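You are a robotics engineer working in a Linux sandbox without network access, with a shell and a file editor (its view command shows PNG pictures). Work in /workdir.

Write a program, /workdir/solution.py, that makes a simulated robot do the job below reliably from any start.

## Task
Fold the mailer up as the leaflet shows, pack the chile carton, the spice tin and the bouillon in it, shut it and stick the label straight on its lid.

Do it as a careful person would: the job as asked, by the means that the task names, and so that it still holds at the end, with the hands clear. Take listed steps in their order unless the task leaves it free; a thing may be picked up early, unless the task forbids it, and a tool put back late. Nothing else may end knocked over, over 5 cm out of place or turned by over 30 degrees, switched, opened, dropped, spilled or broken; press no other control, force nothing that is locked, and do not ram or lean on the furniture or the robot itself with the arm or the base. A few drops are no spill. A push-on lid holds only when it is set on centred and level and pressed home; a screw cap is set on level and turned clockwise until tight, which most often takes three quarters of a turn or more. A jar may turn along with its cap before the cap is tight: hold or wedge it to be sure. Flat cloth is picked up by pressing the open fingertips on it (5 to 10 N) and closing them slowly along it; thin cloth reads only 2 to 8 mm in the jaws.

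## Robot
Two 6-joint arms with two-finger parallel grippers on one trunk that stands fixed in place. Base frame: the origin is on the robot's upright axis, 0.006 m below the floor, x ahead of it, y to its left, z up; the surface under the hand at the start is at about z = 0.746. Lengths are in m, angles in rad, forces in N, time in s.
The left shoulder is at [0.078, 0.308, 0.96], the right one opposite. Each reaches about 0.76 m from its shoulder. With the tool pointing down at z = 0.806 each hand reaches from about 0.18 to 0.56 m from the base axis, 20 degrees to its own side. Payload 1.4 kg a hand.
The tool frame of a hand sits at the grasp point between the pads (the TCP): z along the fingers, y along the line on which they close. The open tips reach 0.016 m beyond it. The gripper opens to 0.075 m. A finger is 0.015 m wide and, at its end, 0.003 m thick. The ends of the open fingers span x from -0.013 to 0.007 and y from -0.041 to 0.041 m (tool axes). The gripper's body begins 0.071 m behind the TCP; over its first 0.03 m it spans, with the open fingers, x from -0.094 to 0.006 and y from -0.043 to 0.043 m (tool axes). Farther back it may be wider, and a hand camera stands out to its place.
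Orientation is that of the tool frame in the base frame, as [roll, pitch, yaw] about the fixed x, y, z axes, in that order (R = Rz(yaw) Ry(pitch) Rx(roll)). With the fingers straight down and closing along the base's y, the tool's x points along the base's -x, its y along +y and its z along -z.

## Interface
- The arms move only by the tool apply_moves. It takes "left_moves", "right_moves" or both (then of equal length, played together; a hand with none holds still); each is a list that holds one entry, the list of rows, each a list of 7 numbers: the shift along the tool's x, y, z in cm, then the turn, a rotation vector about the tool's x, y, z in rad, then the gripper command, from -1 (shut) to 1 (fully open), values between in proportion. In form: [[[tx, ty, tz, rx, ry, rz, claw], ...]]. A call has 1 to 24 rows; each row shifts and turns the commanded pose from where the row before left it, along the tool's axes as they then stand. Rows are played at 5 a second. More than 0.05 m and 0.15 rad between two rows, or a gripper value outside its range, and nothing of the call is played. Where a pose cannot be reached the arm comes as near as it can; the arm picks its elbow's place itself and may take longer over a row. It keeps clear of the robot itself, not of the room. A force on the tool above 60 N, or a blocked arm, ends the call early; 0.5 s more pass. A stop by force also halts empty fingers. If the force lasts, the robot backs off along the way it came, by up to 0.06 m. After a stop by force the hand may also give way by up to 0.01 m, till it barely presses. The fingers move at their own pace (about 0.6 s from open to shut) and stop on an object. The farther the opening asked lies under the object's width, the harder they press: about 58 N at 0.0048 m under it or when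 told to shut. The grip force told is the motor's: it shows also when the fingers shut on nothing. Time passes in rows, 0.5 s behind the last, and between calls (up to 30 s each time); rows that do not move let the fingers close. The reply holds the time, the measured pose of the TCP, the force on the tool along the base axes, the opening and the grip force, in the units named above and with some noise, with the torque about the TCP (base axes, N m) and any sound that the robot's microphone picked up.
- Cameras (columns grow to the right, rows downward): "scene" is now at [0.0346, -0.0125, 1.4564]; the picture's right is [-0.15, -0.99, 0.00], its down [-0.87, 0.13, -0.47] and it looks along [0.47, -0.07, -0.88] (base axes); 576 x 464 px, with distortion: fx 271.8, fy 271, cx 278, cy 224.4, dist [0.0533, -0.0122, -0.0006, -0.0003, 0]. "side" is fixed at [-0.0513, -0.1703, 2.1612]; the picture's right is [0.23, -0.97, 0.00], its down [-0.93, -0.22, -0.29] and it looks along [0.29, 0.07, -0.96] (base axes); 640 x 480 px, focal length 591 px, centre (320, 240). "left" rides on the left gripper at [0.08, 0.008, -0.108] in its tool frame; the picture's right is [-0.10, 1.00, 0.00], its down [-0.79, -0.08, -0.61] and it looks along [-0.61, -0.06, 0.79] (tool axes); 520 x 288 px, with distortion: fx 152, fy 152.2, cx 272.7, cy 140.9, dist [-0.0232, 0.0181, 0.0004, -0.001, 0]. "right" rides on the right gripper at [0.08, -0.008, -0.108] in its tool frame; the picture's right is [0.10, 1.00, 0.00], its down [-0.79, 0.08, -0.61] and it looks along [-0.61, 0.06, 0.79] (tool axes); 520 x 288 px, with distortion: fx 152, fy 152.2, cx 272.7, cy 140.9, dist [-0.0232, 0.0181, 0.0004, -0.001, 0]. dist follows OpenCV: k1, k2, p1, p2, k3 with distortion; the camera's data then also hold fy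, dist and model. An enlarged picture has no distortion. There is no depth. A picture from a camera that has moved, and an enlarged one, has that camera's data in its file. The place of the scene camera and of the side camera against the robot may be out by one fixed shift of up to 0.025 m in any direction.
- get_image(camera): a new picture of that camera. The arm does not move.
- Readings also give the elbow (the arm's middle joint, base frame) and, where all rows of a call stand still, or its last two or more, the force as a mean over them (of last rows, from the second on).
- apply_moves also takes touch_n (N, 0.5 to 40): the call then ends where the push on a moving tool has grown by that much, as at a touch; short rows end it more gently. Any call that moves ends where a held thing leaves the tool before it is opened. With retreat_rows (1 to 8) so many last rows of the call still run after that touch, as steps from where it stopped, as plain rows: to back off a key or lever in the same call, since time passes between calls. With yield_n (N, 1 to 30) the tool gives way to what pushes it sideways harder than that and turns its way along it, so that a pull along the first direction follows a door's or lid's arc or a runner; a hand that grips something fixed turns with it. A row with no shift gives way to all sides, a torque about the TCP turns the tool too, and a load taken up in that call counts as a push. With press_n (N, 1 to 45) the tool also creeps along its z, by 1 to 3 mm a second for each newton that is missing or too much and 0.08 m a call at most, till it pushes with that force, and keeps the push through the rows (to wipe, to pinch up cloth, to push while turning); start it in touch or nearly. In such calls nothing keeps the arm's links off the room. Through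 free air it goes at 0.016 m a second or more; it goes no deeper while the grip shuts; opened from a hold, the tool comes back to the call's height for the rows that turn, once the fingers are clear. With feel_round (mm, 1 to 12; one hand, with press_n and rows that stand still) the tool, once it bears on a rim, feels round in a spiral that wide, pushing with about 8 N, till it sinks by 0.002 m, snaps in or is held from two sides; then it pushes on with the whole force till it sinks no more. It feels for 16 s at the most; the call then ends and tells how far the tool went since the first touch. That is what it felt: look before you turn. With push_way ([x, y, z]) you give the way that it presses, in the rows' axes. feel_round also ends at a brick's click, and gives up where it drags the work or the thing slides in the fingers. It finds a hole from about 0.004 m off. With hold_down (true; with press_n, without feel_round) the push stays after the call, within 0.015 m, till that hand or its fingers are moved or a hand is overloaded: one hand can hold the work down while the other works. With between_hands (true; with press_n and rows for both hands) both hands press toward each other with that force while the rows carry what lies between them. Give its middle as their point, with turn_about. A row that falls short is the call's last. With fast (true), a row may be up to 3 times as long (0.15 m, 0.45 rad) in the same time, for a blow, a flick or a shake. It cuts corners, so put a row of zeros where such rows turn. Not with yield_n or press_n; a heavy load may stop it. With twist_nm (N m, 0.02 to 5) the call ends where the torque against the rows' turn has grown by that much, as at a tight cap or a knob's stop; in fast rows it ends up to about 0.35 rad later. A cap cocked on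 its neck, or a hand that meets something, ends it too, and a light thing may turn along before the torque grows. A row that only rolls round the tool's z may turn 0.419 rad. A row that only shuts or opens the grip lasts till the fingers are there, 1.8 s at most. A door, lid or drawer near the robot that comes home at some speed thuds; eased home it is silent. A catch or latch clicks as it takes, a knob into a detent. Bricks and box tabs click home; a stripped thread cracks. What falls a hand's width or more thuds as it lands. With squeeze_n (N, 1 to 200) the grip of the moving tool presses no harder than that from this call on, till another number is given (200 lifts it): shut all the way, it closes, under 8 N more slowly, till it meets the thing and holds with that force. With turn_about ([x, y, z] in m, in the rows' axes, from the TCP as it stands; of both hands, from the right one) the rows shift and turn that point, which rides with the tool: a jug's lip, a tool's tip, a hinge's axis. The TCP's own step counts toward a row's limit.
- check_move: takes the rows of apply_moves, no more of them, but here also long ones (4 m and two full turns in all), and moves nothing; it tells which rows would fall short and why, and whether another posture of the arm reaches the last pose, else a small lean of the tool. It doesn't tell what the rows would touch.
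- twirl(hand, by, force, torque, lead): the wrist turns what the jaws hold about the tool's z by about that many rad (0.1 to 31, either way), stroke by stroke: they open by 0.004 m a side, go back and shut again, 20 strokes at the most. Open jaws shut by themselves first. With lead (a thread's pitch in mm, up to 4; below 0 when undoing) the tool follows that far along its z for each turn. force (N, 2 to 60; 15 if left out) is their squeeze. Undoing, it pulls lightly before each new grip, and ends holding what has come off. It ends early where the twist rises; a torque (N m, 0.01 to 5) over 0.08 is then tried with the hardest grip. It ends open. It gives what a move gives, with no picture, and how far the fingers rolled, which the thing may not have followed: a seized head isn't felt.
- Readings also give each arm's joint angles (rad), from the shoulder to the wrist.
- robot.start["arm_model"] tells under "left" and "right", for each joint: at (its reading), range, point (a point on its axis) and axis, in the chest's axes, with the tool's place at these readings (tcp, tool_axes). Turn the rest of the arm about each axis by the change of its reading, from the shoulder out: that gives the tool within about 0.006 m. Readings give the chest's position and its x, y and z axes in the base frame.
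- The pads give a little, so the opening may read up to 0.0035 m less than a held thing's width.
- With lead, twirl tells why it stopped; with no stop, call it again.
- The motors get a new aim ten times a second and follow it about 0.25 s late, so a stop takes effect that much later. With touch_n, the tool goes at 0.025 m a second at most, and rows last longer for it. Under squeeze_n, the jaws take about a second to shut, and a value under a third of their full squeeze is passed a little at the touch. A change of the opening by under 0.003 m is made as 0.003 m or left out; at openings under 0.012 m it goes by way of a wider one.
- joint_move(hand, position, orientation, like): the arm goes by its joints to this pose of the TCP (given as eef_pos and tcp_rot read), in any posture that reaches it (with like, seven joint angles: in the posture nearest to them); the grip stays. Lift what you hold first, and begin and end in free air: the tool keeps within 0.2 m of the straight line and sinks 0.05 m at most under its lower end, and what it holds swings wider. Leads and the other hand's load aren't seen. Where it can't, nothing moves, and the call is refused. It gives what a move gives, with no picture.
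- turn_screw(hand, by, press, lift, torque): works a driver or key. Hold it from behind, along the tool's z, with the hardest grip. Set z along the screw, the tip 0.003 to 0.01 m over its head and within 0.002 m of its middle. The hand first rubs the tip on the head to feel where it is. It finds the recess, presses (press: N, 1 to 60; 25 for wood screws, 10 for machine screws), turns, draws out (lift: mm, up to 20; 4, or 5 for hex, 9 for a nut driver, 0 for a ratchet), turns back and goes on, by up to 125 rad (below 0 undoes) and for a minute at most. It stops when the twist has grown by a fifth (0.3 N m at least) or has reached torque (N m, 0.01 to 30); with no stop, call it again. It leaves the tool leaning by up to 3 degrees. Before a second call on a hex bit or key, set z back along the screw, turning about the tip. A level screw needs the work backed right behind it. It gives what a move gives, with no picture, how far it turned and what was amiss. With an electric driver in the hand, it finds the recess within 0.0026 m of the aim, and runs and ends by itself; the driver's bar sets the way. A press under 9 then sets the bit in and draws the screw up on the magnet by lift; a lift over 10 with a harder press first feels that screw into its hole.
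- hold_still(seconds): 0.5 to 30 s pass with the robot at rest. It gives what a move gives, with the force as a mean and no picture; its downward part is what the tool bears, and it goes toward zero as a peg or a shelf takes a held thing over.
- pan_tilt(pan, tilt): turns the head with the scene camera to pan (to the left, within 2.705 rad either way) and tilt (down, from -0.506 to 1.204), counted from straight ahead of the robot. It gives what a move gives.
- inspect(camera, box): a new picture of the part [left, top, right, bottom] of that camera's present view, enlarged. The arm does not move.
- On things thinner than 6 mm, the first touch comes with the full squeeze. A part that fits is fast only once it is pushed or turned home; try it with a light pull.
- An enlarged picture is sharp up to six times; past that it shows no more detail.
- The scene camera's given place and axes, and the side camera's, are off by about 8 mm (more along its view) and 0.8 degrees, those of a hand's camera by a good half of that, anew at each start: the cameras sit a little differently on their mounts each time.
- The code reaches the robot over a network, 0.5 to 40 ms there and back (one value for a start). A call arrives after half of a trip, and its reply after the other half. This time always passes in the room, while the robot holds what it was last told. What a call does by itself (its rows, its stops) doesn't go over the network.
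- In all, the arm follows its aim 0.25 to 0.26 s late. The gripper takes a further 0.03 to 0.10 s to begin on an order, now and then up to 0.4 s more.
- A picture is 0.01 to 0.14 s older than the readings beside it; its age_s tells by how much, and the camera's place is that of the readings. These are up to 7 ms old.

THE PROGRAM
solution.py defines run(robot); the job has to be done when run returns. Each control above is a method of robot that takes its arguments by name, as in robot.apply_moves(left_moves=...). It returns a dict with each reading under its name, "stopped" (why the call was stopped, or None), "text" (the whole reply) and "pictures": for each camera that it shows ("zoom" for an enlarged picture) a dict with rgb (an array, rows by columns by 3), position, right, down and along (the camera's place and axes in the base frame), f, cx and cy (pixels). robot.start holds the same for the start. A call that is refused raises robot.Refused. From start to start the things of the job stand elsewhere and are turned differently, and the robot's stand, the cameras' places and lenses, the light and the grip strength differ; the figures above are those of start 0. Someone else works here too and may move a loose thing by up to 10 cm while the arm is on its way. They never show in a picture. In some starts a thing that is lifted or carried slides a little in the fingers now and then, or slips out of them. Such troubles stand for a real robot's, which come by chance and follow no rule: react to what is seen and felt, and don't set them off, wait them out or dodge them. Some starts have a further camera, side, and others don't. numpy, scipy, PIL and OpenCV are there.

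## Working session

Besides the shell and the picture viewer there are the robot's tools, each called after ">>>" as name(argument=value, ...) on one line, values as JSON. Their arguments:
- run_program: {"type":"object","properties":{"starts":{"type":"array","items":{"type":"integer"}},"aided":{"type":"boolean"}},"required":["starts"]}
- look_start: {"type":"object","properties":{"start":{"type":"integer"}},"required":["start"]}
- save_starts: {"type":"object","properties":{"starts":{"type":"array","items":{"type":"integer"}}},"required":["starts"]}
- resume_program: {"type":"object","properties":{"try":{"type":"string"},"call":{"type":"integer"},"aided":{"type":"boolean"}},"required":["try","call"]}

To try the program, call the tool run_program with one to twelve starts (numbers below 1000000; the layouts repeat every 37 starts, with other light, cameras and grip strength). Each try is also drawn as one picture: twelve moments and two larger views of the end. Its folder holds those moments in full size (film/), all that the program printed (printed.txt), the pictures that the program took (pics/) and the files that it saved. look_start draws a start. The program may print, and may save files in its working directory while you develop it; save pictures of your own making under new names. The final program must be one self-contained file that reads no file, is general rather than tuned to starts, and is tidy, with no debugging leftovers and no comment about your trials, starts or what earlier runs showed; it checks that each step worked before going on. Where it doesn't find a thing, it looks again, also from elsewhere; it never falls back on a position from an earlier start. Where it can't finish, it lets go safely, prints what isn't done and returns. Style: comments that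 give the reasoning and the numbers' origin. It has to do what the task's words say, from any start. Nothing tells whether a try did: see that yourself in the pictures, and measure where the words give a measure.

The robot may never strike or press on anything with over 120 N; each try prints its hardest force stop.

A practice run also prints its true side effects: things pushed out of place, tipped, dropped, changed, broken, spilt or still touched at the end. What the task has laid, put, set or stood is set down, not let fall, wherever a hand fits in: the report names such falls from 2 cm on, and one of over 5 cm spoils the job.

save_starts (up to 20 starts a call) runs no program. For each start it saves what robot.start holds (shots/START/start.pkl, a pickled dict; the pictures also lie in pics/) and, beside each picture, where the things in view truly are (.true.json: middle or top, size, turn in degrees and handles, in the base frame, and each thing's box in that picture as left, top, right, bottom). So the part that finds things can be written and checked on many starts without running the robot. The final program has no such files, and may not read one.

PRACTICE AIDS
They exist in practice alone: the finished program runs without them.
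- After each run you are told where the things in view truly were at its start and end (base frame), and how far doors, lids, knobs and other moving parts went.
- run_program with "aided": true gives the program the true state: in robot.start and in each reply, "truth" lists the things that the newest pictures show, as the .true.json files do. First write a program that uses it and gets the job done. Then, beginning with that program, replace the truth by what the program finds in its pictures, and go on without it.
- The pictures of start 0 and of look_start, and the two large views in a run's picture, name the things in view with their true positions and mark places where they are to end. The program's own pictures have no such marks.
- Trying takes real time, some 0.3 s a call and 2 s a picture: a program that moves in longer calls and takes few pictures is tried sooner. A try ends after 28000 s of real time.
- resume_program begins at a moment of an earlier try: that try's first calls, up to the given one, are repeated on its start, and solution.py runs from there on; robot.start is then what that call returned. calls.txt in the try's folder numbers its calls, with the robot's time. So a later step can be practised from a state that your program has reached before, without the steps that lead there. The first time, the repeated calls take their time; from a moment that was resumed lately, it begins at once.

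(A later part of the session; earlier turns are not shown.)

```bash
cd /workdir && cat src/45_move.py src/35_plan.py
```

```text
# ------------------------------------------------------------ planned moves

NO_PUSH = np.zeros(3)


def is_firm(push):
    return push is not None and np.linalg.norm(push) > 5


class Manoeuvre:
    """Steps for one arm that depend on some settings, each (preferred, least, most), which planning may vary."""

    def __init__(self, arm, make, touch={}, **free):
        self.arm, self.make, self.touch, self.free = arm, make, touch, free
        self.settings, self.performed = None, False

    def steps(self):
        return self.make(**self.settings)


class Mover:
    """Plans and plays moves that keep clear of the room and of the other arm."""

    def __init__(self, hands, room):
        self.hands, self.room, self.mailer = hands, room, room.mailer
        self.left, self.right = hands.left, hands.right
        self.steadying = None       # the arm that last held the mailer for the other

    def other(self, arm):
        return self.left if arm is self.right else self.right

    def balls_of(self, arm, steps=None):
        """The balls that cover an arm along some steps, or else as it stands: in its true and in its commanded postures."""
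        states = [(arm.roughly(step.pose)[0], step.push) for step in steps or ()] or [(arm.aim, arm.push)]
        postures = [q for q, _ in states] + [q + arm.lead_for(q, push) for q, push in states if is_firm(push)]
        return [np.concatenate(part) for part in zip(*(arm_balls(arm, q) for q in postures))]

    def strains(self, arm, steps, touch={}, beside=None):
        """The worst strains along some steps. `beside` are steps that the other arm takes meanwhile or later."""
        other, opening, worst = self.other(arm), (arm.claw + 1) * 0.0375, {}
        others = self.balls_of(other, beside)
        swept = [flap for step in beside or () if step.folds for flap in raised_flaps(self.mailer, step.folds)]
        for step in steps:
            opening = opening if step.opening is None else step.opening
            q, margin = arm.roughly(step.pose)
            flaps = raised_flaps(self.mailer, step.folds) + (swept if step is steps[-1] else [])
            strains = self.room.strains(arm, step.pose, q, opening, flaps, others, touch)
            if is_firm(step.push):
                # The robot checks its commanded posture, which under a firm push is well off the true one.
                strains |= self.room.body_strains(*arm_balls(arm, q + arm.lead_for(q, step.push)), others, "pushing ")
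            for name, strain in (strains | {"reach": 150 * max(0.12 - margin, 0)}).items():
                worst[name] = max(worst.get(name, 0), strain)
        return worst

    def plan(self, manoeuvre, beside=None):
        """Choose a manoeuvre's settings; gives the strain that is left."""
        def cost(settings):
            return sum(self.strains(manoeuvre.arm, manoeuvre.make(**settings), manoeuvre.touch, beside).values())

        manoeuvre.settings = search(cost, manoeuvre.free, manoeuvre.settings)
        return cost(manoeuvre.settings)

    def easiest(self, manoeuvres):
        return min(((self.plan(manoeuvre), manoeuvre) for manoeuvre in manoeuvres), key=lambda planned: planned[0])

    def steps_for(self, manoeuvre, beside=None):
        self.plan(manoeuvre, beside)
        return manoeuvre.steps()

    def rest_pose(self, arm):
        return frame(pointing(-EZ, -EX), (0.3, -arm.sign * 0.36, self.room.table + 0.2))

    def way_strains(self, arm, postures, opening):
        """The strains all along a way through some postures."""
        flaps, others = raised_flaps(self.mailer), self.balls_of(self.other(arm))
        passed = [q for a, b in zip(postures, postures[1:]) for q in np.linspace(a, b, int(np.abs(b - a).max() / 0.06) + 2)]
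        poses = [arm.chain.pose(q + arm.offsets) @ TIP for q in passed]
        lowest = min(poses[0][2, 3], poses[-1][2, 3], self.room.table + 0.04) - 5 * MM
        return np.array([max(lowest - pose[2, 3], 0) / MM + sum(self.room.strains(arm, pose, q, opening, flaps, others, load=arm.load).values())
                         for pose, q in zip(poses, passed)])

    def clear_way(self, arm, pose, opening):
        """The postures to pass on the way to a pose. Plain ways are tried first, then ways over random places near
        both ends, and then the best one is varied, till no part of it is tighter than its ends."""
        def allowed(q):
            return np.clip(q, *(arm.chain.limits + (0.12, -0.12)).T)

        def aside(at, back=0.09, shift=(0, 0, 0)):
            return allowed(arm.roughly(shifted(at @ frame(pos=-back * EZ), shift))[0])

        def anywhere(at):
            return aside(at, random.uniform(0, 0.12), random.uniform((-0.08, -0.1, 0), (0.03, 0.1, 0.12)))

        def ways():
            yield from ([], [aside(pose)], [aside(here)], [aside(here), aside(pose)], [aside(here), home, aside(pose)])
            yield from ([anywhere(here), *[home][:count % 2], anywhere(pose)] for count in range(20))
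            yield from ([allowed(q + random.normal(0, 0.15, 6) * (random.random() < 0.6)) for q in best or [home]] for _ in range(80))

        here, home, random = arm.goal, arm.roughly(self.rest_pose(arm))[0], np.random.default_rng(0)
        least, best = np.inf, None
        for way in (way for way in ways() if all(arm.chain.solve(arm.chain.pose(q))[1] > 0.05 for q in way)):
            strains = self.way_strains(arm, [arm.aim, *way, arm.roughly(pose)[0]], opening)
            if strains @ strains < least:
                least, best = strains @ strains, way
                if np.all(strains < 2 + np.maximum(np.minimum.accumulate(strains), np.minimum.accumulate(strains[::-1])[::-1])):
                    break
        return best

    def travel(self, arm, pose, opening=None, rest=0):
        """Go through free air to a pose."""
        way = self.clear_way(arm, pose, max(arm.width, (arm.claw + 1) * 0.0375, opening or 0))
        self.move(arm, [Step(via, opening=opening) for via in (*map(arm.true_pose, way), pose)], pace=0.04, by_joints=True, rest=rest)

    def reach(self, arm, step):
        self.travel(arm, step.pose, step.opening, rest=1)
        if np.linalg.norm(arm.pose[:3, 3] - arm.goal[:3, 3]) > 0.015:
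            raise Trouble(f"something is in the {arm.side} hand's way")

    def parked(self, arm):
        return np.allclose(arm.goal, self.rest_pose(arm), atol=0.03)

    def park(self, *arms):
        for arm in arms:
            if not self.parked(arm):
                self.travel(arm, self.rest_pose(arm), rest=2)

    def withdraw(self, *arms):
        """Let off any push, let go, lift the fingers and park; a hand that holds the mailer down goes last."""
        for arm in sorted(arms, key=lambda arm: arm is self.steadying):
            if not self.parked(arm):
                opened = [Step(arm.goal, opening=arm.width + 0.028, rows=4)] * arm.holding
                lifted = Step(shifted(arm.goal, (0.085 if arm.holding else 0.03) * EZ), rows=2)
                self.hands.move({arm: [Step(arm.goal, NO_PUSH, rows=3), *opened, lifted]}, rest=0)
                self.park(arm)
            arm.holding = False

    def move_both(self, paths, **options):
        if min(arm.roughly(step.pose)[1] for arm, steps in paths.items() for step in steps) < -0.08:
            raise Trouble("that is out of reach")
        stopped = self.hands.move(paths, **options)
        if stopped:
            self.room.caution += 5 * MM * ("meet" in stopped or "reach" in stopped)
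            raise Trouble(stopped)

    def move(self, arm, steps, **options):
        self.move_both({arm: steps}, **options)

    def push_along(self, paths, arm):
        """Take steps in which one arm works against a spring of uncertain force. Where it falls short it pushes
        harder from then on, by the 0.2 N a mm with which the arms give way."""
        more = 0
        for index, step in enumerate(paths[arm]):
            for _ in range(3):
                pushed = Step(step.pose, step.push + more * unit(step.push), rows=step.rows)
                self.move_both({mover: [steps[index]] for mover, steps in paths.items()} | {arm: [pushed]})
                short = (step.pose - arm.pose)[:3, 3] @ unit(step.push) / MM
                if short < 2.5:
                    break
                more += 0.2 * min(short, 6)
            if short < -2 * np.linalg.norm(step.push):      # nothing takes up the push
                raise Trouble(f"the {arm.side} fingers have slipped off")
            self.mailer.angles |= step.folds

    def perform(self, manoeuvre):
        first, *steps = self.steps_for(manoeuvre)
        self.reach(manoeuvre.arm, first)
        self.move(manoeuvre.arm, steps, rest=0)
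        manoeuvre.performed = True
        self.park(manoeuvre.arm)

    def grip(self, arm, force):
        arm.claw, arm.holding = -1.0, True
        self.move(arm, [Step(arm.goal, rows=5)], squeeze_n=force)

    def wait(self, seconds):
        self.hands.robot.hold_still(seconds=seconds)


# ------------------------------------------------------------- keeping clear

def hand_surface():
    """Points (m) all over a shut hand and its camera, and for each the finger it moves with (-1, 1; 0 for none)."""
    points = []
    for back in (1, 8, 16, 26, 36, 46, 54, 64, 76):        # each finger is a plate with one straight and one slanting edge
        slant, thick = np.interp(back, (0, 54, 64), (-6, -58, -94)), np.interp(back, (0, 16, 66), (2.3, 5.5, 25))
        points += [(x, side * y, -back, side) for x in np.linspace(slant, 6, int((6 - slant) / 13) + 2)
                   for side in (-1, 1) for y in (0, thick)]
    points += [(x, y, -back, 0) for back in (87, 102, 117) for x in np.linspace(-95, 5, 8) for y in np.linspace(-44, 44, 7)
               if back == 87 or abs(y) == 44 or x in (-95, 5)]
    points += [(x, y, -back, 0) for x in (68, 85, 102) for y in (-28, -9, 9, 28) for back in (116, 135, 155)]
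    points += [(x, y, -130, 0) for x in (20, 36, 52) for y in (-15, 15)]
    return np.array(points)[:, :3] * MM, np.array(points)[:, 3:] * EY / 2


HAND_POINTS, HAND_SPREAD = hand_surface()
FINGERS = [np.flatnonzero(side * HAND_SPREAD[:, 1] > 0) for side in (-1, 1)]
# Balls (tool axes; centre and radius) that cover a hand, for keeping the arms apart. With those of the wrist
# and forearm in arm_balls they were sized to agree with check_move.
HAND_BALLS = np.array([(0, 0, 0, 12), (-25, 0, -40, 33), (-75, 19, -75, 27), (-75, -19, -75, 27), (-10, 16, -80, 31),
                       (-10, -16, -80, 31), (86, 0, -125, 24), (36, 0, -120, 20), (-44, 0, -130, 34),
                       (-45, 0, -175, 34)]) * MM
WRIST_BALLS = slice(8, None)


def arm_balls(arm, q):
    tool, joints, _ = arm.chain.links(q)
    motor = joints[4] + 0.85 * (joints[4] - carry(tool, arm.chain.wrist))
    others = [joints[3], motor, (3 * joints[3] + joints[2]) / 4, (joints[3] + joints[2]) / 2]
    return np.vstack([carry(tool, HAND_BALLS[:, :3]), others]), np.append(HAND_BALLS[:, 3], (0.049, 0.03, 0.03, 0.03))


def sides_of(corners):
    """Outward normals of a convex polygon's sides, and their distances from the origin."""
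    corners = corners[:, :2]
    runs = np.roll(corners, -1, axis=0) - corners
    normals = runs[:, ::-1] * (1, -1) / np.linalg.norm(runs, axis=1, keepdims=True)
    normals *= np.sign(np.sum((corners - corners.mean(0)) * normals, axis=1, keepdims=True))
    return normals, np.sum(corners * normals, axis=1)


PANEL_SIDES = {name: sides_of(panel[3]) for name, panel in PANELS.items()}
PANEL_DOTS = {name: np.array([dot for dot in grid_mm(range(-220, 235, 24), range(-120, 317, 24)) if np.all(normals @ dot[:2] < offsets)]).reshape(-1, 3)
              for name, (normals, offsets) in PANEL_SIDES.items()}


CUBE = grid_mm(*[(-1000, 1000)] * 3)


class Block:
    """A box-shaped thing: its pose and half its size."""

    def __init__(self, pose, size):
        self.pose, self.half = pose, np.divide(size, 2)

    def corners(self, wider=0):
        return carry(self.pose, CUBE * (self.half + wider))

    def distance(self, points):
        beyond = np.abs(carry(inverse(self.pose), points)) - self.half
        return np.linalg.norm(np.maximum(beyond, 0), axis=-1) + np.minimum(beyond.max(-1), 0)


class Flap:
    """A panel of the mailer where it stands."""

    def __init__(self, name, pose):
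        self.name, self.back = name, inverse(pose)

    def distance(self, points):
        """The points start with a hand's. Card is thin, so a finger that has points on both sides counts as through."""
        local, (normals, offsets) = carry(self.back, points), PANEL_SIDES[self.name]
        beside, above = (local[:, :2] @ normals.T - offsets).max(1), local[:, 2]
        gaps = np.hypot(np.maximum(beside, 0), above)
        for finger in FINGERS if gaps.min() < 10 * MM else ():
            facing = finger[beside[finger] < 0]
            if len(facing) and above[facing].min() < 0 < above[facing].max():
                through = facing[above[facing] * (above[facing].max() + above[facing].min()) <= 0]
                gaps[through] = -np.minimum(gaps[through], -beside[through])
        return gaps - CARD / 2


def raised_flaps(mailer, folds=None):
    frames = mailer.folded(folds)
    return [Flap(name, mailer.pose @ frames[name]) for name, panel in PANELS.items()
            if max(panel[3] @ frames[name][2, :3]) + frames[name][2, 3] > 8 * MM]


# Seen face on and far from the floor, the open lid's parts are known only to about 14 mm.
LID_PARTS = {"lid", "tuck flap", "left lid wing", "right lid wing"}

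# The plate that carries the arms juts out over the table. The hands also stay out from under it.
PLATE = Block(frame(pos=(0, 0, 0.82)), (0.32, 1.1, 0.2))


def shortfall(gaps, wanted):
    """By how many mm the nearest gap is under the wanted one; further such gaps add a little, to show the way out."""
    short = np.maximum(wanted - gaps / MM, 0)
    return short.max(initial=0) + 0.03 * short.sum()


class Room:
    """All that the arms have to keep clear of."""

    def __init__(self, mailer, table):
        self.mailer, self.table, self.things = mailer, table, {}
        self.slack = 0.025      # how much farther to keep from things as long as the arms' errors are unknown
        self.caution = 0.0      # and how much farther from the robot itself, once it has refused a move

    def body_strains(self, balls, radii, others, kind=""):
        radii = radii + self.caution
        apart = (np.linalg.norm(balls[:, None] - others[0], axis=-1) - others[1]).min(1) - radii
        return {kind + "plate": shortfall(PLATE.distance(balls) - radii, 17), kind + "arm": shortfall(apart, 22)}

    def strains(self, arm, pose, q, opening, flaps, others, touch={}, load=NO_LOAD):
        """How much (about mm) a hand's pose and its arm's posture lack of the wanted gaps. `others` are the other arm's balls;
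        `touch` tells for things and flaps how many mm of the fingers may touch them."""
        balls, radii = arm_balls(arm, q)
        hand = np.vstack([HAND_POINTS + opening * HAND_SPREAD, load])
        points = np.vstack([carry(pose, hand), balls[WRIST_BALLS]])
        sizes = np.append(np.zeros(len(hand)), radii[WRIST_BALLS])
        behind = np.concatenate([-HAND_POINTS[:, 2] / MM, np.zeros(len(load)), np.full(len(radii[WRIST_BALLS]), 200)])
        out = self.body_strains(balls, radii, others)
        out["table"] = shortfall((points[:, 2] - sizes)[behind > 40] - self.table, 12)
        for name, thing in [*self.things.items(), *((flap.name, flap) for flap in flaps)]:
            slack = self.slack + (name in LID_PARTS and LID_PARTS.isdisjoint(touch)) * 0.014
            gaps, beyond = thing.distance(points) - sizes - slack, behind - touch.get(name, -50)
            if gaps.min() < 8 * MM:
                out[name] = max(out.get(name, 0), shortfall(gaps[beyond > 0], np.minimum(beyond[beyond > 0] / 7, 8)))
        return out


def search(cost, free, start=None):
    """The values of the `free` settings, each (preferred, least, most), that cost least: a pattern search from
    the preferred ones, and from random ones as long as these leave a real strain."""
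    best, low, high = np.array(list(free.values()), float).reshape(-1, 3).T
    preferred, span, random = best.copy(), high - low, np.random.default_rng(0)

    def total(values):
        return cost(dict(zip(free, values))) + 4 * np.sum(((values - preferred) / span) ** 2)

    def descend(values):
        least = total(values)
        for share in (0.2, 0.1, 0.05, 0.025):
            moved = least > 0.3
            while moved:
                moved = False
                for change in np.vstack([np.diag(span), -np.diag(span)]) * share:
                    tried = np.clip(values + change, low, high)
                    if (tried != values).any() and (worth := total(tried)) < least - 0.02:
                        values, least, moved = tried, worth, True
        return least, values

    least, best = descend(preferred if start is None else np.array([start[name] for name in free]))
    for _ in range(2):
        if least > 7:
            worth, values = descend(min(random.uniform(low, high, (40, len(span))), key=total))
            if worth < least:
                least, best = worth, values
    return dict(zip(free, best))
```

```bash
cd /workdir && cat src/47_job.py src/15_arm.py
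```

```text
# ---------------------------------------------- keeping track of the things

ROUGH_TABLE = 0.742     # from the robot's description, to about 0.01 m; the calibration measures it


class Job(Mover):
    """Moves the arms, and keeps up what is known of the mailer and of the things around it."""

    def __init__(self, robot):
        super().__init__(Hands(robot), Room(Mailer(frame(pos=ROUGH_TABLE * EZ)), ROUGH_TABLE))
        self.eyes = Eyes(self.hands, self.room)
        self.covered = set()        # creases that no longer show
        self.hiding = []            # the corners, in its frame, of things that lie in or on the mailer
        self.seen_angles = dict(self.mailer.angles)
        self.work_place = None      # the pose in which the blank is to be folded

    def lookouts(self):
        """Cameras to look with (None is the head's): as they stand, and then with each hand somewhere else."""
        yield from (None, self.left, self.right)
        for shift in ((0.02, 0.2, 0), (0.14, -0.04, 0), (-0.02, -0.1, 0.03)):
            for arm in (self.left, self.right):
                self.travel(arm, shifted(self.rest_pose(arm), np.multiply(shift, (1, arm.sign, 1))))
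                yield from (None, arm)

    def recheck(self, name, camera=None, thing=None):
        """Look closely where a thing is thought to be, and tell whether it is there; None if that place is hidden."""
        thing = thing or self.room.things[name]
        view = self.eyes.view(camera, thing.corners(0.03), [name])
        if name in PACKS:
            shown, (match, pose) = share_shown(view, thing), fit_pack(view, name, thing)
        else:
            shown, (match, pose) = share_shown(view, thing.label()), fit_feeder(view, thing)
        found = bool(match > (0.75 if name in PACKS else 0.87)) if shown > 0.6 else None
        if found:
            self.room.things[name] = type(thing)(pose, 2 * thing.half)
        return found

    def has_moved(self, name, camera=None):
        before = self.room.things[name].corners()
        return self.recheck(name, camera) is False or np.abs(self.room.things[name].corners() - before).max() > 0.01

    def update(self, name):
        if self.recheck(name) is False:
            self.find(name)
            self.park(self.left, self.right)

    def find(self, name):
        """Find a pack or the feeder, wherever it is."""
        if name in self.room.things and self.recheck(name):
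            return
        for camera in self.lookouts():
            view = self.eyes.view(camera, wanted=[name])
            score, thing = seek_pack(view, self.room.table, name, PACKS[name]) if name in PACKS else seek_feeder(view, self.room.table)
            if score > 0.25 and self.recheck(name, camera, thing):
                return
        raise Trouble(f"the {name} is not to be seen")

    def find_leaflet(self):
        """It only has to be kept clear of: if it does not show, it is not where the hands work."""
        sightings = []
        for camera in (None, self.right):
            view = self.eyes.view(camera, wanted=["leaflet"])
            view.open *= 1 - cv2.dilate(view.paint(self.mailer.looks(view.pose[:3, 3])), np.ones((9, 9)))
            sightings.append(seek_leaflet(view, self.room.table))
        score, leaflet = max(sightings, key=lambda sighting: sighting[0])
        if score > 0.33:
            self.room.things["leaflet"] = leaflet

    def look(self, expected={}):
        """Measure the mailer's place and creases. `expected` are the angles of those that were just worked.
        From above alone, heights are uncertain: so parked hands also look, from the sides."""
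        mailer = self.mailer
        mailer.angles |= expected
        standing = {flap.name for flap in raised_flaps(mailer)} | set(expected)
        creases = [name for name in PANELS if name in standing - self.covered and "wall top" not in name]
        unsure = [name for name in creases if name in expected or expected and "wing" in name]      # a touch will turn a wing
        cameras = [None] + [arm for arm in (self.left, self.right) if creases and self.parked(arm)]
        before = {name: self.seen_angles[name] for name in creases}
        for count, guess in enumerate(Mailer(mailer.pose, mailer.angles | angles) for angles in ({}, {}, before)):
            if count:
                guess.pose = seek_mailer(self.eyes.view(), guess, (place_of(guess.pose), (0.15, 0.15, 60 * DEG)))[1]
            space = around(np.vstack([guess.corners(), Mailer(guess.pose, guess.angles | before).corners()]), 0.03)
            views = [self.eyes.view(camera, space) for camera in cameras]
            for view in views:
                view.open *= 1 if view is views[0] else 0.6     # the hands' places are known less well
                for corners in self.hiding:
                    view.open *= 1 - view.paint([(carry(guess.pose, corners), 1)])
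            match, seen = fit_mailer(views, guess, creases, unsure)
            if match > 0.85:
                mailer.pose, mailer.angles, self.seen_angles = seen.pose, seen.angles, dict(seen.angles)
                return
        raise Trouble("the mailer does not look as it should")

    def look_if_still(self):
        """Look again once a hand has arrived: someone may have moved the mailer meanwhile."""
        before = self.mailer.pose
        self.look()
        if np.linalg.norm(place_of(inverse(before) @ self.mailer.pose) * (1, 1, 0.1)) > 0.012:
            raise Trouble("the mailer has moved")


def insist(job, what, done, act, creases=(), tries=3):
    """Do a step, and again as long as the pictures do not show it done. `creases` are those that it may move."""
    for _ in range(tries):
        if done():
            return
        try:
            act()
        except Trouble as trouble:
            print(f"While trying to {what}: {trouble}.")
        job.withdraw(job.left, job.right)
        job.look({name: job.mailer.angles[name] for name in creases})
    if not done():
        raise Trouble(f"could not {what}")


def survey(job):
    """Find everything roughly, with the hands out of the view."""
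    job.hands.move({arm: Step(job.rest_pose(arm), opening=0) for arm in (job.left, job.right)}, pace=0.04, by_joints=True)
    job.hands.robot.pan_tilt(pan=0, tilt=1.05)
    job.wait(1)
    for camera in job.lookouts():
        score, job.mailer.pose = seek_mailer(job.eyes.view(camera), job.mailer, ANYWHERE)
        if score > 0.65:
            break
    else:
        raise Trouble("the flat mailer is not to be seen")
    job.find_leaflet()
    job.find("label feeder")
    job.park(job.left, job.right)


def viewing_poses(job, arm, count):
    """Poses of a hand, as varied as those it will work in, from which its camera sees much of the blank's outline."""
    random, poses = np.random.default_rng(1), []
    outline, view = carry(job.mailer.pose, EDGE_POINTS), job.eyes.view(arm)
    for _ in range(4000):
        along = np.multiply(random.uniform((-0.5, -0.4, -1), (0.8, 1, -1)), (1, arm.sign, 1))
        at = random.uniform((0.27, -0.24, 0.065), (0.54, 0.03, 0.13)) * (1, arm.sign, 1) + job.mailer.pose[:3, 3] * (0, 0.6, 1)
        pose = frame(pointing(along, turn(EZ, arm.sign * random.uniform(-1.2, 2.4)) @ -EX), at)
        shown = view.shows(view.project(outline, pose @ arm.mount), 10) & (np.linalg.norm(outline - at, axis=1) < 0.32)
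        if shown.sum() > 130 and sum(job.strains(arm, [Step(pose)]).values()) == 0:
            poses.append(pose)
        if len(poses) == count:
            break
    return poses


def photograph_blank(job, arm):
    """Shots of the blank for fit_errors, and where the fingers' end shows in them."""
    poses, shots, views, correction = viewing_poses(job, arm, 18), [], [], NO_MOVE
    while poses:
        job.travel(arm, poses.pop(np.argmin([np.abs(arm.roughly(pose)[0] - arm.aim).max() for pose in poses])), rest=2)
        view = job.eyes.view(arm)
        view.pose = view.told @ correction
        views.append(view)
        spread = locate_camera(view, job.mailer)
        if spread is not None:
            correction = inverse(view.told) @ view.pose
            shots.append((arm, arm.q, arm.way, inverse(job.mailer.pose) @ view.pose, spread))
    job.park(arm)
    if len(shots) < 10:
        raise Trouble(f"the {arm.side} camera does not show the flat mailer clearly")
    corner = np.array([5.5, 0, -0.5]) * MM      # the fingers' foremost point as the camera sees them
    return shots, (corner, view.ray(finger_apex(views, view.project(corner, arm.mount))))


def calibrate(job):
    """The fingertips are up to 20 mm from where they are read, and the card's edge is 3 mm high. So the flat blank serves
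    as a pattern to measure the errors of both arms and of the head's camera."""
    mailer, arms = job.mailer, (job.left, job.right)
    job.look()
    before = mailer.corners()
    taken = {arm: photograph_blank(job, arm) for arm in arms}
    job.look()
    if np.abs(mailer.corners() - before).max() > 2 * MM:
        raise Trouble("the mailer was moved while it served as a pattern")
    measured = fit_errors([shot for arm in arms for shot in taken[arm][0]], mailer.pose, {arm: taken[arm][1] for arm in arms})
    mailer.pose, job.eyes.fix = measured, measured @ inverse(mailer.pose) @ job.eyes.fix
    for arm in arms:
        arm.goal = arm.true_pose(arm.aim, arm.way)
    view = job.eyes.view(points=around(mailer.corners(), 0.02))
    if locate_camera(view, mailer) is None:
        raise Trouble("the head's camera does not show the flat mailer clearly")
    job.eyes.fix = view.pose @ inverse(job.eyes.whole["scene"].told)
    job.room.table, job.room.slack = mailer.pose[2, 3] - CARD / 2, 0


def getting_ready(job):
    survey(job)
    insist(job, "measure the arms' errors", lambda: job.room.slack == 0, lambda: calibrate(job))
    job.find_leaflet()
    for name in ("label feeder", *PACKS):
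        job.find(name)
    job.park(job.left, job.right)


# Every hand pose below is that of the middle of the fingers' end, in the tool's axes.
TIP = frame(pos=(1 * MM, 0, 16 * MM))

# A moving joint trails its command by about this much (rad), which is its friction over its stiffness.
FRICTION_LAG = np.array([4, 21, 12, 11, 13, 11]) * MM
STIFFNESS = np.array([80, 80, 80, 10, 10, 10])       # N m a rad, from the force readings when pressing on the table

# Expected size of each error of an arm: a shift and a turn of each of its six links (a joint's zero is the
# turn about its axis), joint zeros, play, sag per N m of gravity, and the shift and turn of the camera's mount.
ERROR_SIZES = np.concatenate([np.tile([0.0015] * 3 + [0.008] * 3, 6), [0.015, 0.015, 0.02, 0.04, 0.04, 0.04],
                              [0.003] * 6, [1e-6, 0.0015, 0.0015, 0.008, 0.008, 1e-6], [0.004] * 3 + [0.008] * 3])
MOUNT_ERROR = slice(54, 60)
NO_LOAD = np.zeros((0, 3))


class Arm:
    """What is known of one arm: its errors, its last reading and the command it holds."""

    def __init__(self, side, start):
        self.side = side
        self.sign = 1 if side == "right" else -1        # its side along the mailer's x
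        self.chain = Chain(start["arm_model"][side], np.array(start["chest position"]))
        self.set_errors(np.zeros(len(ERROR_SIZES)))
        self.lag = FRICTION_LAG.copy()
        self.way = np.zeros(6)      # which way each joint was last driven, -1 to 1
        self.trim = np.zeros(6)     # what the readings asked to be added to the command
        self.push = np.zeros(3)     # the force (N) that the fingertips are to exert
        self.claw = 1.0
        self.holding = False
        self.load = NO_LOAD         # points on what it carries, in the hand's frame
        self.mount = None           # its camera's told pose in the hand's frame
        self.read(start)
        self.adopt()

    def read(self, reply):
        rot = Rotation.from_euler("xyz", reply[self.side + "_tcp_rot"]).as_matrix()
        self.told = frame(rot, reply[self.side + "_eef_pos"])
        self.q = self.chain.solve(self.told)[0]
        self.width = reply[self.side + "_grip_width"]
        self.force = np.array(reply.get(self.side + "_mean force", reply[self.side + "_force"]))

    def adopt(self):
        """Take the measured pose as the commanded one, as the robot does after a stop."""
        self.command, self.aim, self.goal = self.told, self.q, self.pose
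        self.way, self.trim, self.push = np.zeros(6), np.zeros(6), np.zeros(3)

    def set_errors(self, errors):
        self.errors = errors
        self.offsets = errors[36:42] + np.sum(errors[:36].reshape(6, 6)[:, 3:] * self.chain.axes, axis=1)
        self.bends = [frame(pos=point) @ small_pose(v) @ frame(pos=-point)
                      for point, v in zip(self.chain.points, errors[:36].reshape(6, 6))]

    def weight_torques(self, q):
        """Gravity's torque at each joint, from rough link masses (kg); the calibration scales it."""
        tool, points, axes = self.chain.links(q)
        places = np.array([points[0], (points[1] + points[2]) / 2, (points[2] + points[3]) / 2, points[4],
                           carry(tool, self.chain.wrist), carry(tool, [-0.04, 0, -0.08])])
        masses = np.triu(np.tile([0, 1.4, 1.0, 0.45, 0.35, 0.7], (6, 1)))
        levers = masses @ places - masses.sum(1)[:, None] * points
        return 9.81 * (axes[:, 1] * levers[:, 0] - axes[:, 0] * levers[:, 1])

    def true_pose(self, q, way=0, torques=None):
        """Where the fingertips truly are at these joint readings."""
        zeros, play, sag = self.errors[36:54].reshape(3, 6)
        angles = q + zeros + play * way + sag * (self.weight_torques(q) if torques is None else torques)
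        pose = np.eye(4)
        for bend, point, axis, angle in zip(self.bends, self.chain.points, self.chain.axes, angles - self.chain.zero):
            rot = turn(axis, angle)
            pose = pose @ bend @ frame(rot, point - rot @ point)
        return pose @ self.chain.tool @ TIP

    @property
    def pose(self):
        return self.true_pose(self.q, self.way)

    def angles_for(self, pose, way=0):
        """The joint readings at which the fingertips are truly at this pose, and their margin to the limits."""
        nominal = pose @ inverse(TIP)
        for _ in range(3):
            q = self.chain.solve(nominal)[0]
            nominal = pose @ inverse(self.true_pose(q, way)) @ self.chain.pose(q)
        return self.chain.solve(nominal)

    def roughly(self, pose):
        """As angles_for, but quicker and to a degree or so: for planning."""
        q, margin = self.chain.solve(pose @ inverse(TIP))
        return q - self.offsets, margin

    def lead_for(self, q, push):
        """How far each joint's command has to lead for the fingertips to exert a force."""
        tool, points, axes = self.chain.links(q)
        return np.cross(axes, (tool @ TIP)[:3, 3] - points) @ push / STIFFNESS

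    def row_to(self, q):
        """The row that brings the joints to q: each is led by its friction lag the way it is going."""
        self.way = np.clip(self.way + (q - self.aim) / 0.002, -1, 1)
        self.aim = q
        lead = self.lag * self.way + self.trim + self.lead_for(q, self.push)
        pose = self.chain.pose(np.clip(q + lead, *(self.chain.limits + (0.02, -0.02)).T))
        step, self.command = inverse(self.command) @ pose, pose
        spin = Rotation.from_matrix(step[:3, :3]).as_rotvec()
        return [*map(float, 100 * step[:3, 3]), *map(float, spin), float(self.claw)]


def halves(row):
    """Two rows that together make this one."""
    shift, spin = np.array(row[:3]) / 2, np.array(row[3:6]) / 2
    later = Rotation.from_rotvec(-spin).apply(shift)
    return [[*map(float, part), *map(float, spin), row[6]] for part in (shift, later)]


def pointing(along, edge):
    """Tool axes with the fingers pointing along one direction and their straight edge (camera side) toward another."""
    z = unit(along)
    x = unit(edge - z * (z @ edge))
    return np.column_stack([x, np.cross(z, x), z])


def leaning(arm, out, back=0, spin=0):
    """Tool axes (in the mailer's) of a hand that leans to its own side and back toward the robot, in degrees.
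    Its camera is on the robot's side; a spin of 90 brings that to the hand's own side."""
    return (turn(EY, arm.sign * out * DEG) @ turn(EX, back * DEG) @ turn(EZ, arm.sign * spin * DEG)
            @ pointing(-EZ, -EY))


def claw_for(opening):
    return float(np.clip(opening / 0.0375 - 1, -1, 1))


class Step:
    """A pose for the fingertips, the force (N) and the opening (m) they are to have there, and the fewest rows to it."""

    def __init__(self, pose, push=None, opening=None, rows=1, folds=None):
        self.pose, self.push, self.opening, self.rows, self.folds = pose, push, opening, rows, folds

    def held(self, seconds):
        return [self, Step(self.pose, self.push, rows=round(5 * seconds), folds=self.folds)]


class Hands:
    """Moves both arms along paths of true fingertip poses."""

    def __init__(self, robot):
        self.robot = robot
        self.arms = {side: Arm(side, robot.start) for side in SIDES}
        self.left, self.right = self.arms["left"], self.arms["right"]
        self.clicks = 0

    def read(self, reply):
        self.clicks += reply["text"].count("click")
        for arm in self.arms.values():
            arm.read(reply)

    def play(self, rows, **options):
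        try:
            reply = self.robot.apply_moves(**{arm.side + "_moves": [r] for arm, r in rows.items()}, **options)
        except self.robot.Refused as refusal:
            reply = self.robot.hold_still(seconds=0.5) | {"stopped": str(refusal)}
        self.read(reply)
        short = [arm for arm in rows if arm.side + " hand out of reach" in reply["text"]]
        for arm in self.arms.values() if reply["stopped"] else short:
            self.restate(arm)
        return reply["stopped"] or ("out of reach" if short else None)

    def restate(self, arm):
        """After a stop or a row that fell short the robot's commanded pose is unknown: give it outright."""
        angles = Rotation.from_matrix(arm.told[:3, :3]).as_euler("xyz")
        arm.adopt()
        try:
            self.read(self.robot.joint_move(hand=arm.side, position=arm.told[:3, 3].tolist(), orientation=angles.tolist()))
        except self.robot.Refused:
            pass

    def move(self, paths, pace=0.025, by_joints=False, rest=2, **options):
        """Take each arm through its steps (equally many for each), at up to `pace` m a row; tell why it stopped."""
        paths = {arm: [s if isinstance(s, Step) else Step(s) for s in (path if isinstance(path, list) else [path])]
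                 for arm, path in paths.items()}
        rows = {arm: [] for arm in paths}
        for steps in zip(*paths.values()):
            legs = [(arm, step, arm.angles_for(step.pose, arm.way)[0]) for arm, step in zip(paths, steps)]
            count = 1
            for arm, step, angles in legs:
                # A row may turn 0.15 rad; 0.1 leaves room for the friction leads changing sides.
                gap = inverse(arm.goal) @ step.pose
                spin = max(np.linalg.norm(rotvec(gap[:3, :3])), *np.abs(angles - arm.aim))
                count = max(count, step.rows, np.linalg.norm(gap[:3, 3]) / pace, spin / 0.1)
            count = int(np.ceil(count))
            for arm, step, angles in legs:
                aim, push, claw = arm.aim, arm.push, arm.claw
                if np.allclose(step.pose, arm.goal):
                    angles = aim
                for t in np.arange(1, count + 1) / count:
                    if step.push is not None:
                        arm.push = push + t * (step.push - push)
                    if step.opening is not None:
                        arm.claw = claw + t * (claw_for(step.opening) - claw)
                    if by_joints or angles is aim:
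                        rows[arm].append(arm.row_to(aim + t * (angles - aim)))
                    else:
                        rows[arm].append(arm.row_to(arm.angles_for(blend(arm.goal, step.pose, t), arm.way)[0]))
                arm.goal = step.pose
        for arm in rows:
            rows[arm] += [[0.0] * 6 + [float(arm.claw)]] * rest
        holds = {arm: Step(arm.goal, arm.push, rows=3) for arm in self.arms.values() if arm not in rows and arm.push.any()}
        stopped = self.play_all(rows, **options)
        if stopped and holds:       # a stop also lets off the hand that stood still
            self.move(holds)
        return stopped

    def play_all(self, rows, **options):
        """Play any number of rows, halving those that are too long for one."""
        steps, todo = [], list(zip(*rows.values()))
        while todo:
            step = todo.pop(0)
            if all(np.linalg.norm(row[:3]) < 4.9 and np.linalg.norm(row[3:6]) < 0.148 for row in step):
                steps.append(step)
            else:
                todo[:0] = zip(*map(halves, step))
        for first in range(0, len(steps), 24):
            stopped = self.play(dict(zip(rows, map(list, zip(*steps[first:first + 24])))), **options)
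            if stopped:
                return stopped
        return None

    def settle(self, *arms, within=0.8 * MM, tries=3):
        """In free air: correct the command by the readings until the fingertips are where they should be."""
        for _ in range(tries):
            off = [arm for arm in arms if np.linalg.norm(arm.pose[:3, 3] - arm.goal[:3, 3]) > within]
            if not off:
                return
            for arm in off:
                error = arm.aim - arm.q
                moves = np.abs(error) > 0.0012
                onward = moves & (error * arm.way > 0)
                arm.trim = np.clip(np.where(onward, arm.trim + error, np.where(moves, 0, arm.trim)), -0.03, 0.03)
                arm.way = np.where(moves & ~onward, np.sign(error), arm.way)
            self.play_all({arm: [arm.row_to(arm.aim), arm.row_to(arm.aim)] for arm in off})
```

```bash
cd /workdir && cat dev.py | head -170; cat src/48_slide.py; cat sm lq
```

```text
# ---------------------------------------------------------------- dev helpers
import pickle, os, time, sys, io, traceback
from PIL import Image
cv2.setNumThreads(1)
np.set_printoptions(precision=4, suppress=True, linewidth=170)
class D:
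    job=None; T0=None; M0=None; k=0; out=None; truth={}; seen={}; dry=False; use_truth=False; quiet=False; keep=True; t0=time.process_time()
def say(*a,loud=False):
    t=' '.join(' '.join(str(x) for x in a).split())
    if D.dry or loud: print(t)
    if not D.dry:
        D.out=D.out or open('log.txt','w'); D.out.write(t+'\n'); D.out.flush()
def extra(r): return [l for l in r['text'].split('\n') if l and not l.startswith(('time:','left_','right_','chest ','head pan','stops so far')) and 'joints allow' not in l]
class Rec:
    def __init__(s, robot, n=0):
        s.r = robot; s.start = robot.start; s.Refused = robot.Refused; s.n = n; s.last = robot.start; s.note(s.start)
    def note(s,r):
        if 'time' in r: s.time=r['time']
        for t in r.get('truth',()): D.truth[t['name']]=t|{'n':s.n}
    def __getattr__(s, name):
        def f(**k):
            try: r = getattr(s.r, name)(**k)
            except s.Refused as e: say('!! refused',s.n,name,e); raise
            if name=='check_move': return r
            s.n += 1; s.last = r; s.note(r); e=extra(r)
            if e and name not in ('get_image','inspect','pan_tilt'): say('!!',s.n,where(),*e)
            return r
        return f
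def where():
    f=sys._getframe(1)
    while f and ('job' not in f.f_locals or f.f_code.co_name[0]=='<'): f=f.f_back
    return f.f_code.co_name if f else ''
SHORT={'front wall':'F','back wall':'B','lid':'lid','tuck flap':'tuck'}
for _s in SIDES:
    for _a,_b in (('front ear','fe'),('back ear','be'),('outer wall','o'),('wall top','t'),('inner wall','i'),('lid wing','w')): SHORT[_s+' '+_a]=_s[0].upper()+_b
def read_pose(r,s): return frame(Rotation.from_euler('xyz',r[s+'_tcp_rot']).as_matrix(), r[s+'_eef_pos'])
def ints(v,k=1): return ','.join(str(int(round(x*k))) for x in v)
def changed(k,v):
    if isinstance(v,str) and D.seen.get(k)==v or not isinstance(v,str) and abs(D.seen.get(k,0)-v)<(1 if abs(v)<4 else 2.5): return False
    D.seen[k]=v; return True
def tru():
    t=D.truth; out=[]
    for n in ('mailer',*PACKS,'label','label feeder'):
        if n in t:
            m=t[n]; M=f"{n.split()[-1][:3].upper()}{ints(m['centre'],1000)}/{m['yaw']:.0f}/{m['tilt']}"
            if changed(n,M): out.append(M)
    return ' '.join(out+[f"{b}{t['mailer '+a]['now']:.{int(abs(t['mailer '+a]['now'])<4)}f}" for a,b in SHORT.items() if 'mailer '+a in t and changed(b,t['mailer '+a]['now'])])
def TM():
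    t=D.truth; c=np.array(t['mailer']['centre']); a=[t['mailer']['yaw']*DEG]
    for n,o in (('right outer wall',0),('left outer wall',np.pi),('back wall',-np.pi/2),('front wall',np.pi/2)):
        if t.get('mailer '+n,{}).get('n')==t['mailer']['n']: d=t['mailer '+n]['pivot']-c; a.append(a[0]+wrap(np.arctan2(d[1],d[0])+o-a[0]))
    return frame(turn(EZ,np.mean(a)),c)
def true_pose(n):
    t=D.truth[n]; return D.M0@inverse(D.T0)@(TM() if n=='mailer' else frame(turn(EZ,t['yaw']*DEG),t['centre']))
def show(tag,arms):
    j=D.job; M=j.mailer.pose; f=lambda T:carry(inverse(M),T[:3,3])*1000; r=j.hands.robot
    say(r.n,tag,*[f"{a.side[0]}{ints(f(a.goal))} e{ints(f(a.pose)-f(a.goal))} f{ints(a.force@M[:3,:3])}"+(f" w{a.width*1000:.1f}/{r.last[a.side+'_grip_force']:.0f}" if a.width>.001 and r.last.get(a.side+'_grip_force',0)>1.5 else '') for a in arms],'|',tru())
def save_pic(rgb,name=None):
    im=np.ascontiguousarray(rgb); n=D.job.hands.robot.n; cv2.putText(im,str(n),(5,25),0,.8,(255,255,0),2); D.k+=1; Image.fromarray(im).save(name or f's{D.k:02d}.png')
def snap(arm=None,at=(0,20,30),w=260):
    j=D.job; v=j.eyes.view(arm,None if arm and w==260 else carry(j.mailer.pose,np.array(at)*MM)+w*MM*BALL); save_pic(np.uint8(np.clip(v.rgb*220,0,255)))
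def hook(owner,name):
    def deco(f):
        old=getattr(owner,name) if owner else globals()[name]; g=lambda *a,**k:f(old,*a,**k)
        setattr(owner,name,g) if owner else globals().__setitem__(name,g)
    return deco
@hook(Hands,'move')
def _(old,s,paths,**k):
    st=old(s,paths,**k)
    if not D.dry and (st or not k.get('by_joints')): show(where(),paths)
    elif not D.dry and (t:=tru()): say(s.robot.n,where(),'travel |',t)
    return st
@hook(Mover,'plan')
def _(old,s,m,beside=None):
    t=time.process_time(); c=old(s,m,beside)
    if m.free and c>8 and (D.dry or not D.quiet): say('plan',m.arm.side[0],m.make.__qualname__.replace('.<locals>.make',''),' '.join(f'{k}={v:.2g}' if abs(v)<1 else f'{k}={v:.0f}' for k,v in m.settings.items()),'|',*[f'{SHORT.get(k,k)}:{v:.0f}' for k,v in s.strains(m.arm,m.steps(),m.touch,beside).items() if v>1],f'({time.process_time()-t:.0f}s)')
    return c
@hook(Mover,'easiest')
def _(old,s,ms):
    D.quiet=True; c,m=old(s,ms); D.quiet=False
    if not D.dry and c>5: say('easiest',m.arm.side[0],m.make.__qualname__.split('.')[0],ints(m.settings.values()),*[f'{SHORT.get(k,k)}:{v:.0f}' for k,v in s.strains(m.arm,m.steps(),m.touch).items() if v>1])
    return c,m
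@hook(None,'choose_work_place')
def _(old,*a): T=old(*a); t=ints(place_of(T)*(100,100,1/DEG)); changed('place',t) and say('place',t); return T
_print=print
def print(*a,**k):
    if not D.dry and str(a[0]).strip() and sys._getframe(1).f_code.co_name!='say': say('>>',*a)
    _print(*a,**k)
@hook(Mover,'clear_way')
def _(old,s,arm,pose,o):
    w=old(s,arm,pose,o); S=s.way_strains(arm,[arm.aim,*w,arm.roughly(pose)[0]],o)
    if S.max()>max(S[0],S[-1])+5 or S.max()>30: say('travel strain',where(),arm.side[0],ints([S[0],S.max(),S[-1]]))
    return w
D.lags={}
@hook(Mover,'travel')
def _(old,s,arm,*a,**k):
    old(s,arm,*a,**k)
    if k.get('rest',0)>=2 and not D.dry: D.lags.setdefault(arm.side,[]).append((arm.chain.solve(arm.command)[0]-arm.q,arm.way,arm.q,arm.weight_torques(arm.q))); pickle.dump(D.lags,open('lags.pkl','wb'))
@hook(Job,'recheck')
def _(old,s,name,camera=None,*a,**k):
    ok=old(s,name,camera,*a,**k); e=''
    if ok and name in D.truth and D.M0 is not None: T=s.room.things[name].pose; G=inverse(true_pose(name))@T; e=f'err {ints(G[:3,3],1000)}/{wrap(place_of(G)[2]/DEG,180):.0f}'
    if not D.dry: say(s.hands.robot.n,'recheck',name,camera and camera.side,ok,f'{D.match:.2f}',e)
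    return ok
@hook(None,'likeness')
def _(old,*a): D.match=old(*a); return D.match
@hook(None,'seek_leaflet')
def _(old,*a): r=old(*a); say('leaflet',f'{r[0]:.2f}',ints(r[1].pose[:3,3],1000)); return r
@hook(None,'fit_errors')
def _(old,shots,*a):
    M=old(shots,*a); say('calibrated on',len(shots),'shots')
    if 'mailer' in D.truth: D.M0,D.T0=M,TM(); say('gauge',ints(place_of(inverse(D.T0)@M)*(1000,1000,1/DEG)),round((M-D.T0)[2,3]*1000))
    return M
@hook(None,'fit_mailer')
def _(old,views,mailer,creases,unsure):
    t=time.process_time(); match,seen=old(views,mailer,creases,unsure); n=D.job.hands.robot.n; e=[]; true=None
    if D.M0 is not None and D.job.room.slack==0 and D.truth['mailer']['n']>n-len(views):
        true=Mailer(true_pose('mailer'),{k:D.truth['mailer '+k]['now'] for k in SHORT if 'mailer '+k in D.truth}); g=place_of(inverse(true.pose)@seen.pose)*(1000,1000,1/DEG)
        if np.abs(g*(1,1,3)).max()>1.5: e.append(f'{g[0]:.1f},{g[1]:.1f}/{g[2]:.1f}')
        tot=lambda m,k:m.angles[k]+m.angles[k.replace('inner wall','wall top')]*('inner' in k)
        e+=[f'{SHORT[k]}{tot(true,k):.0f}{tot(seen,k)-tot(true,k):+.0f}' for k in creases if abs(tot(seen,k)-tot(true,k))>(2 if 'wall' in k else 4)]
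    if e or match<.93: say(n,'look',f'{match:.2f}',*e)
    if true is None: say(n,'seen',f'{match:.2f}',ints(place_of(seen.pose)*(1000,1000,1/DEG)),*[f'{SHORT[k]}{seen.angles[k]:.0f}' for k in creases if changed('s'+k,seen.angles[k])])
    if D.keep:
        d=[dict(view.__dict__,rgb=cv2.imencode('.png',np.uint8(np.round(view.rgb*(view.white+1))))[1],open=cv2.imencode('.png',np.uint8(view.open*255))[1]) for view in views]
        pickle.dump((d,mailer.__dict__,creases,unsure,true and true.__dict__),open(f'look{n:03d}.pkl','wb'))
    if D.use_truth and true:
        for k in SIDES: true.angles[k+' wall top']=true.angles[k+' inner wall']=(true.angles[k+' wall top']+true.angles[k+' inner wall'])/2
        return 1,true
    return match,seen
class _P(pickle.Pickler):
    def persistent_id(s,o):
        if isinstance(o,Rec): return 'robot'
        if isinstance(o,type) and globals().get(o.__name__) is o and o is not Rotation: return o.__name__
def checkpoint(name):
    j=D.job; r=j.hands.robot
    for v in j.eyes.whole.values(): v.rgb=v.open=None
    if not D.dry: _P(open(name+'.pkl','wb')).dump((j,r.n,D.M0,D.T0,D.truth))
    say(f'== {name} call {r.n} t{r.time:.0f} cpu{time.process_time()-D.t0:.0f}')
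def begin(robot,path=None):
    r=Rec(robot)
    if not path: D.job=Job(r); return D.job
    u=pickle.Unpickler(open('/workdir/runs/'+path+'.pkl','rb')); u.persistent_load=lambda k:r if k=='robot' else globals()[k]
    D.job,r.n,D.M0,D.T0,t=u.load(); D.truth=t|D.truth; D.job.__dict__.setdefault('seen_angles',dict(D.job.mailer.angles)); D.job.__dict__.setdefault('hiding',[grid_mm((-85,85),(-50,55),(0,22))]*('packing' in path or 'lid_flaps' in path)); return D.job
def phases(job,*fs):
    try:
        for f in fs: f(job); checkpoint(f.__name__)
    except Exception: say('FAIL',repr(sys.exc_info()[1]),*[f'{f.name}:{f.lineno}' for f in traceback.extract_tb(sys.exc_info()[2]) if f.name[0] not in '_<'][-5:])
    try: snap()
    except Exception: pass
    print(' '*3000)
# ------------------------------------------- bringing the blank within reach

class Edge:
    """A place on a free edge of the flat blank. `inward` is square to the edge, `camera` runs along it.
    The hand is open by `fork` mm and leans outward by `ramp` degrees, so that only its outer finger touches."""

    def __init__(self, mailer, at, inward, camera, fork=34, ramp=12):
        self.mailer, self.at, self.inward, self.camera = mailer, np.append(at, 0), unit(inward), unit(camera)
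        self.fork, self.ramp = fork, ramp
        self.pad = -np.sign(np.cross(-EZ, self.camera) @ self.inward) * fork / 2      # the outer finger's tool y

    def step(self, inset, rise, push=(0, 0), ramp=None, lean=0, rows=3, folds=None):
        """The outer finger's tip so far in from the edge and so high, pushing inward and upward."""
        axes = (turn(np.cross(-EZ, self.inward), (ramp or self.ramp) * DEG) @ turn(np.cross(EZ, self.camera), lean * DEG)
                @ pointing(-EZ, self.camera))
        pose = self.mailer.hand(self.at + inset * self.inward + rise * EZ, axes, (0, self.pad, 0))
        return Step(pose, self.mailer.way(push[0] * self.inward + push[1] * EZ), self.fork * MM, rows, folds)


# Places on the outline (mm) that face each other: across the blank, and along it.
ACROSS = [(234.7, -12), (234.7, 12), (162.5, -86), (162.5, 86), (146, 205)]
OPPOSITES = [((-a[0], a[1]), b) for a in ACROSS for b in ACROSS if abs(a[1] - b[1]) < 100] + [
    ((side * a, low), (side * b, high)) for side in (-1, 1)
    for a, low, b, high in ((50, -129.4, 50, 316.9), (130, -125.3, 130, 125.3), (85, -129.4, 130, 125.3), (205, -61.9, 205, 61.9))]
BLANK_MIDDLE = frame(pos=(0, 0.065, 0))


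def slide_path(start, end, bulge):
    """Poses for the blank, 25 mm or 6 degrees apart: it turns about its middle, which goes along a bow."""
    a, b = place_of(start @ BLANK_MIDDLE), place_of(end @ BLANK_MIDDLE)
    change = np.append((b - a)[:2], wrap(b[2] - a[2]))
    count = int(max((np.linalg.norm(change[:2]) + np.linalg.norm(bulge)) / 0.025, abs(change[2]) / 0.1)) + 2
    return [on_table(*(a + t * change + 4 * t * (1 - t) * np.append(bulge, 0)), start[2, 3]) @ inverse(BLANK_MIDDLE)
            for t in np.linspace(0, 1, count)]


def slide_grip(job, path, ignored=()):
    """The way to take the blank that can follow a path farthest: for each arm, an Edge at each pose that it gets to; or None."""
    def follow(arm, at, opposite, camera, fork, ramp):
        inward, edges = np.append(np.subtract(opposite, at), 0), []
        for pose in path:
            edge = Edge(Mailer(pose), at, inward, camera * np.cross(EZ, inward), fork, ramp)
            step = edge.step(-5, 0)
            if arm.roughly(step.pose)[1] < 0.09 or sum((job.strains(arm, [step]) | dict.fromkeys(["arm", *ignored], 0)).values()) > 4:
                break
            edges.append(edge)
        return edges

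        apart = [job.strains(job.left, [a.step(12, 0)], beside=[b.step(12, 0)])["arm"] < 4 for a, b in zip(left, right)]
        count = (apart + [False]).index(False)
        return {job.left: left[:count], job.right: right[:count]}

    best, most = None, 1.2
    for places in OPPOSITES + [pair[::-1] for pair in OPPOSITES]:
        worth = 1 - 1.5 * np.abs(unit(np.subtract(*places))).min()     # a slanting pair may slip
        lefts, rights = ([follow(arm, *ends, camera, *hand) for hand in ((34, 12), (72, 6), (22, 24)) for camera in (1, -1)]
                         for arm, ends in ((job.left, places), (job.right, places[::-1])))
        for left, right in product(lefts, rights):
            if worth * min(len(left), len(right)) > most and worth * len((grip := together(left, right))[job.left]) > most:
                best, most = grip, worth * len(grip[job.left])
    return best


def slide_blank(job, grip):
    """Fingertips on its face only slip. So each hand lays one against an edge, lifts that a little and so draws it along."""
    if grip is None:
        raise Trouble("no two opposite edges are within reach")
    light, firsts = (4, 0.5), {arm: edges[0] for arm, edges in grip.items()}
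    for arm, edge in firsts.items():
        job.reach(arm, edge.step(-8, 30))
    job.look_if_still()
    job.move_both({arm: [edge.step(-5, 7)] for arm, edge in firsts.items()})
    job.hands.settle(*grip)
    job.move_both({arm: [edge.step(-4.5, -2, (0, -2))] for arm, edge in firsts.items()})
    felt = {arm: np.clip((arm.pose - arm.goal)[2, 3] / MM - 2, -3, 2) for arm in grip}
    job.move_both({arm: [edge.step(0, felt[arm] - 2, (5.5, -2)), edge.step(0, felt[arm] - 1, (5.5, -1)), edge.step(0, felt[arm], light, rows=2),
                          edge.step(0, 7, light, rows=5)] for arm, edge in firsts.items()})
    if any((arm.pose - arm.goal)[:3, 3] @ unit(arm.push) > 0.013 for arm in grip):
        raise Trouble("a finger has slipped off the edge")
    job.move_both({arm: [edge.step(0, 7, light, rows=1) for edge in edges[1:]] for arm, edges in grip.items()}, pace=0.01)
    job.move_both({arm: [last.step(0, 2, (2, 0)), last.step(-5, 3), last.step(-12, 40)] for arm, (*_, last) in grip.items()}, rest=0)
    job.mailer.pose = grip[job.left][-1].mailer.pose


#!/bin/bash
# ./sm [run]: one summary paragraph for each start of the newest run
r=${1:-$(ls -d runs/* | tail -1 | sed 's/runs.//;s/_.*//')}
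for d in runs/${r}_*; do echo "## $d: $(grep "^==\|^>>\|^FAIL\|^place\|^easiest\|strain\|^!!" $d/log.txt | sed 's/^== \([a-z_]*\) call \([0-9]*\).*/[\1 \2]/;s/While trying to //;s/the commanded pose is now the measured one//;s/travel strain/T/' | cut -c1-${W:-130} | uniq | tr '\n' ';' | cut -c1-${N:-1500})"; done
#!/bin/bash
# as lg, without empty travels and the packs
W=400 ./lg "$@" | sed 's/ \(CAR\|TIN\|BOU\)[-0-9,\/]*//g' | grep -v "travel |\s*$" | cut -c1-${W:-150}
```

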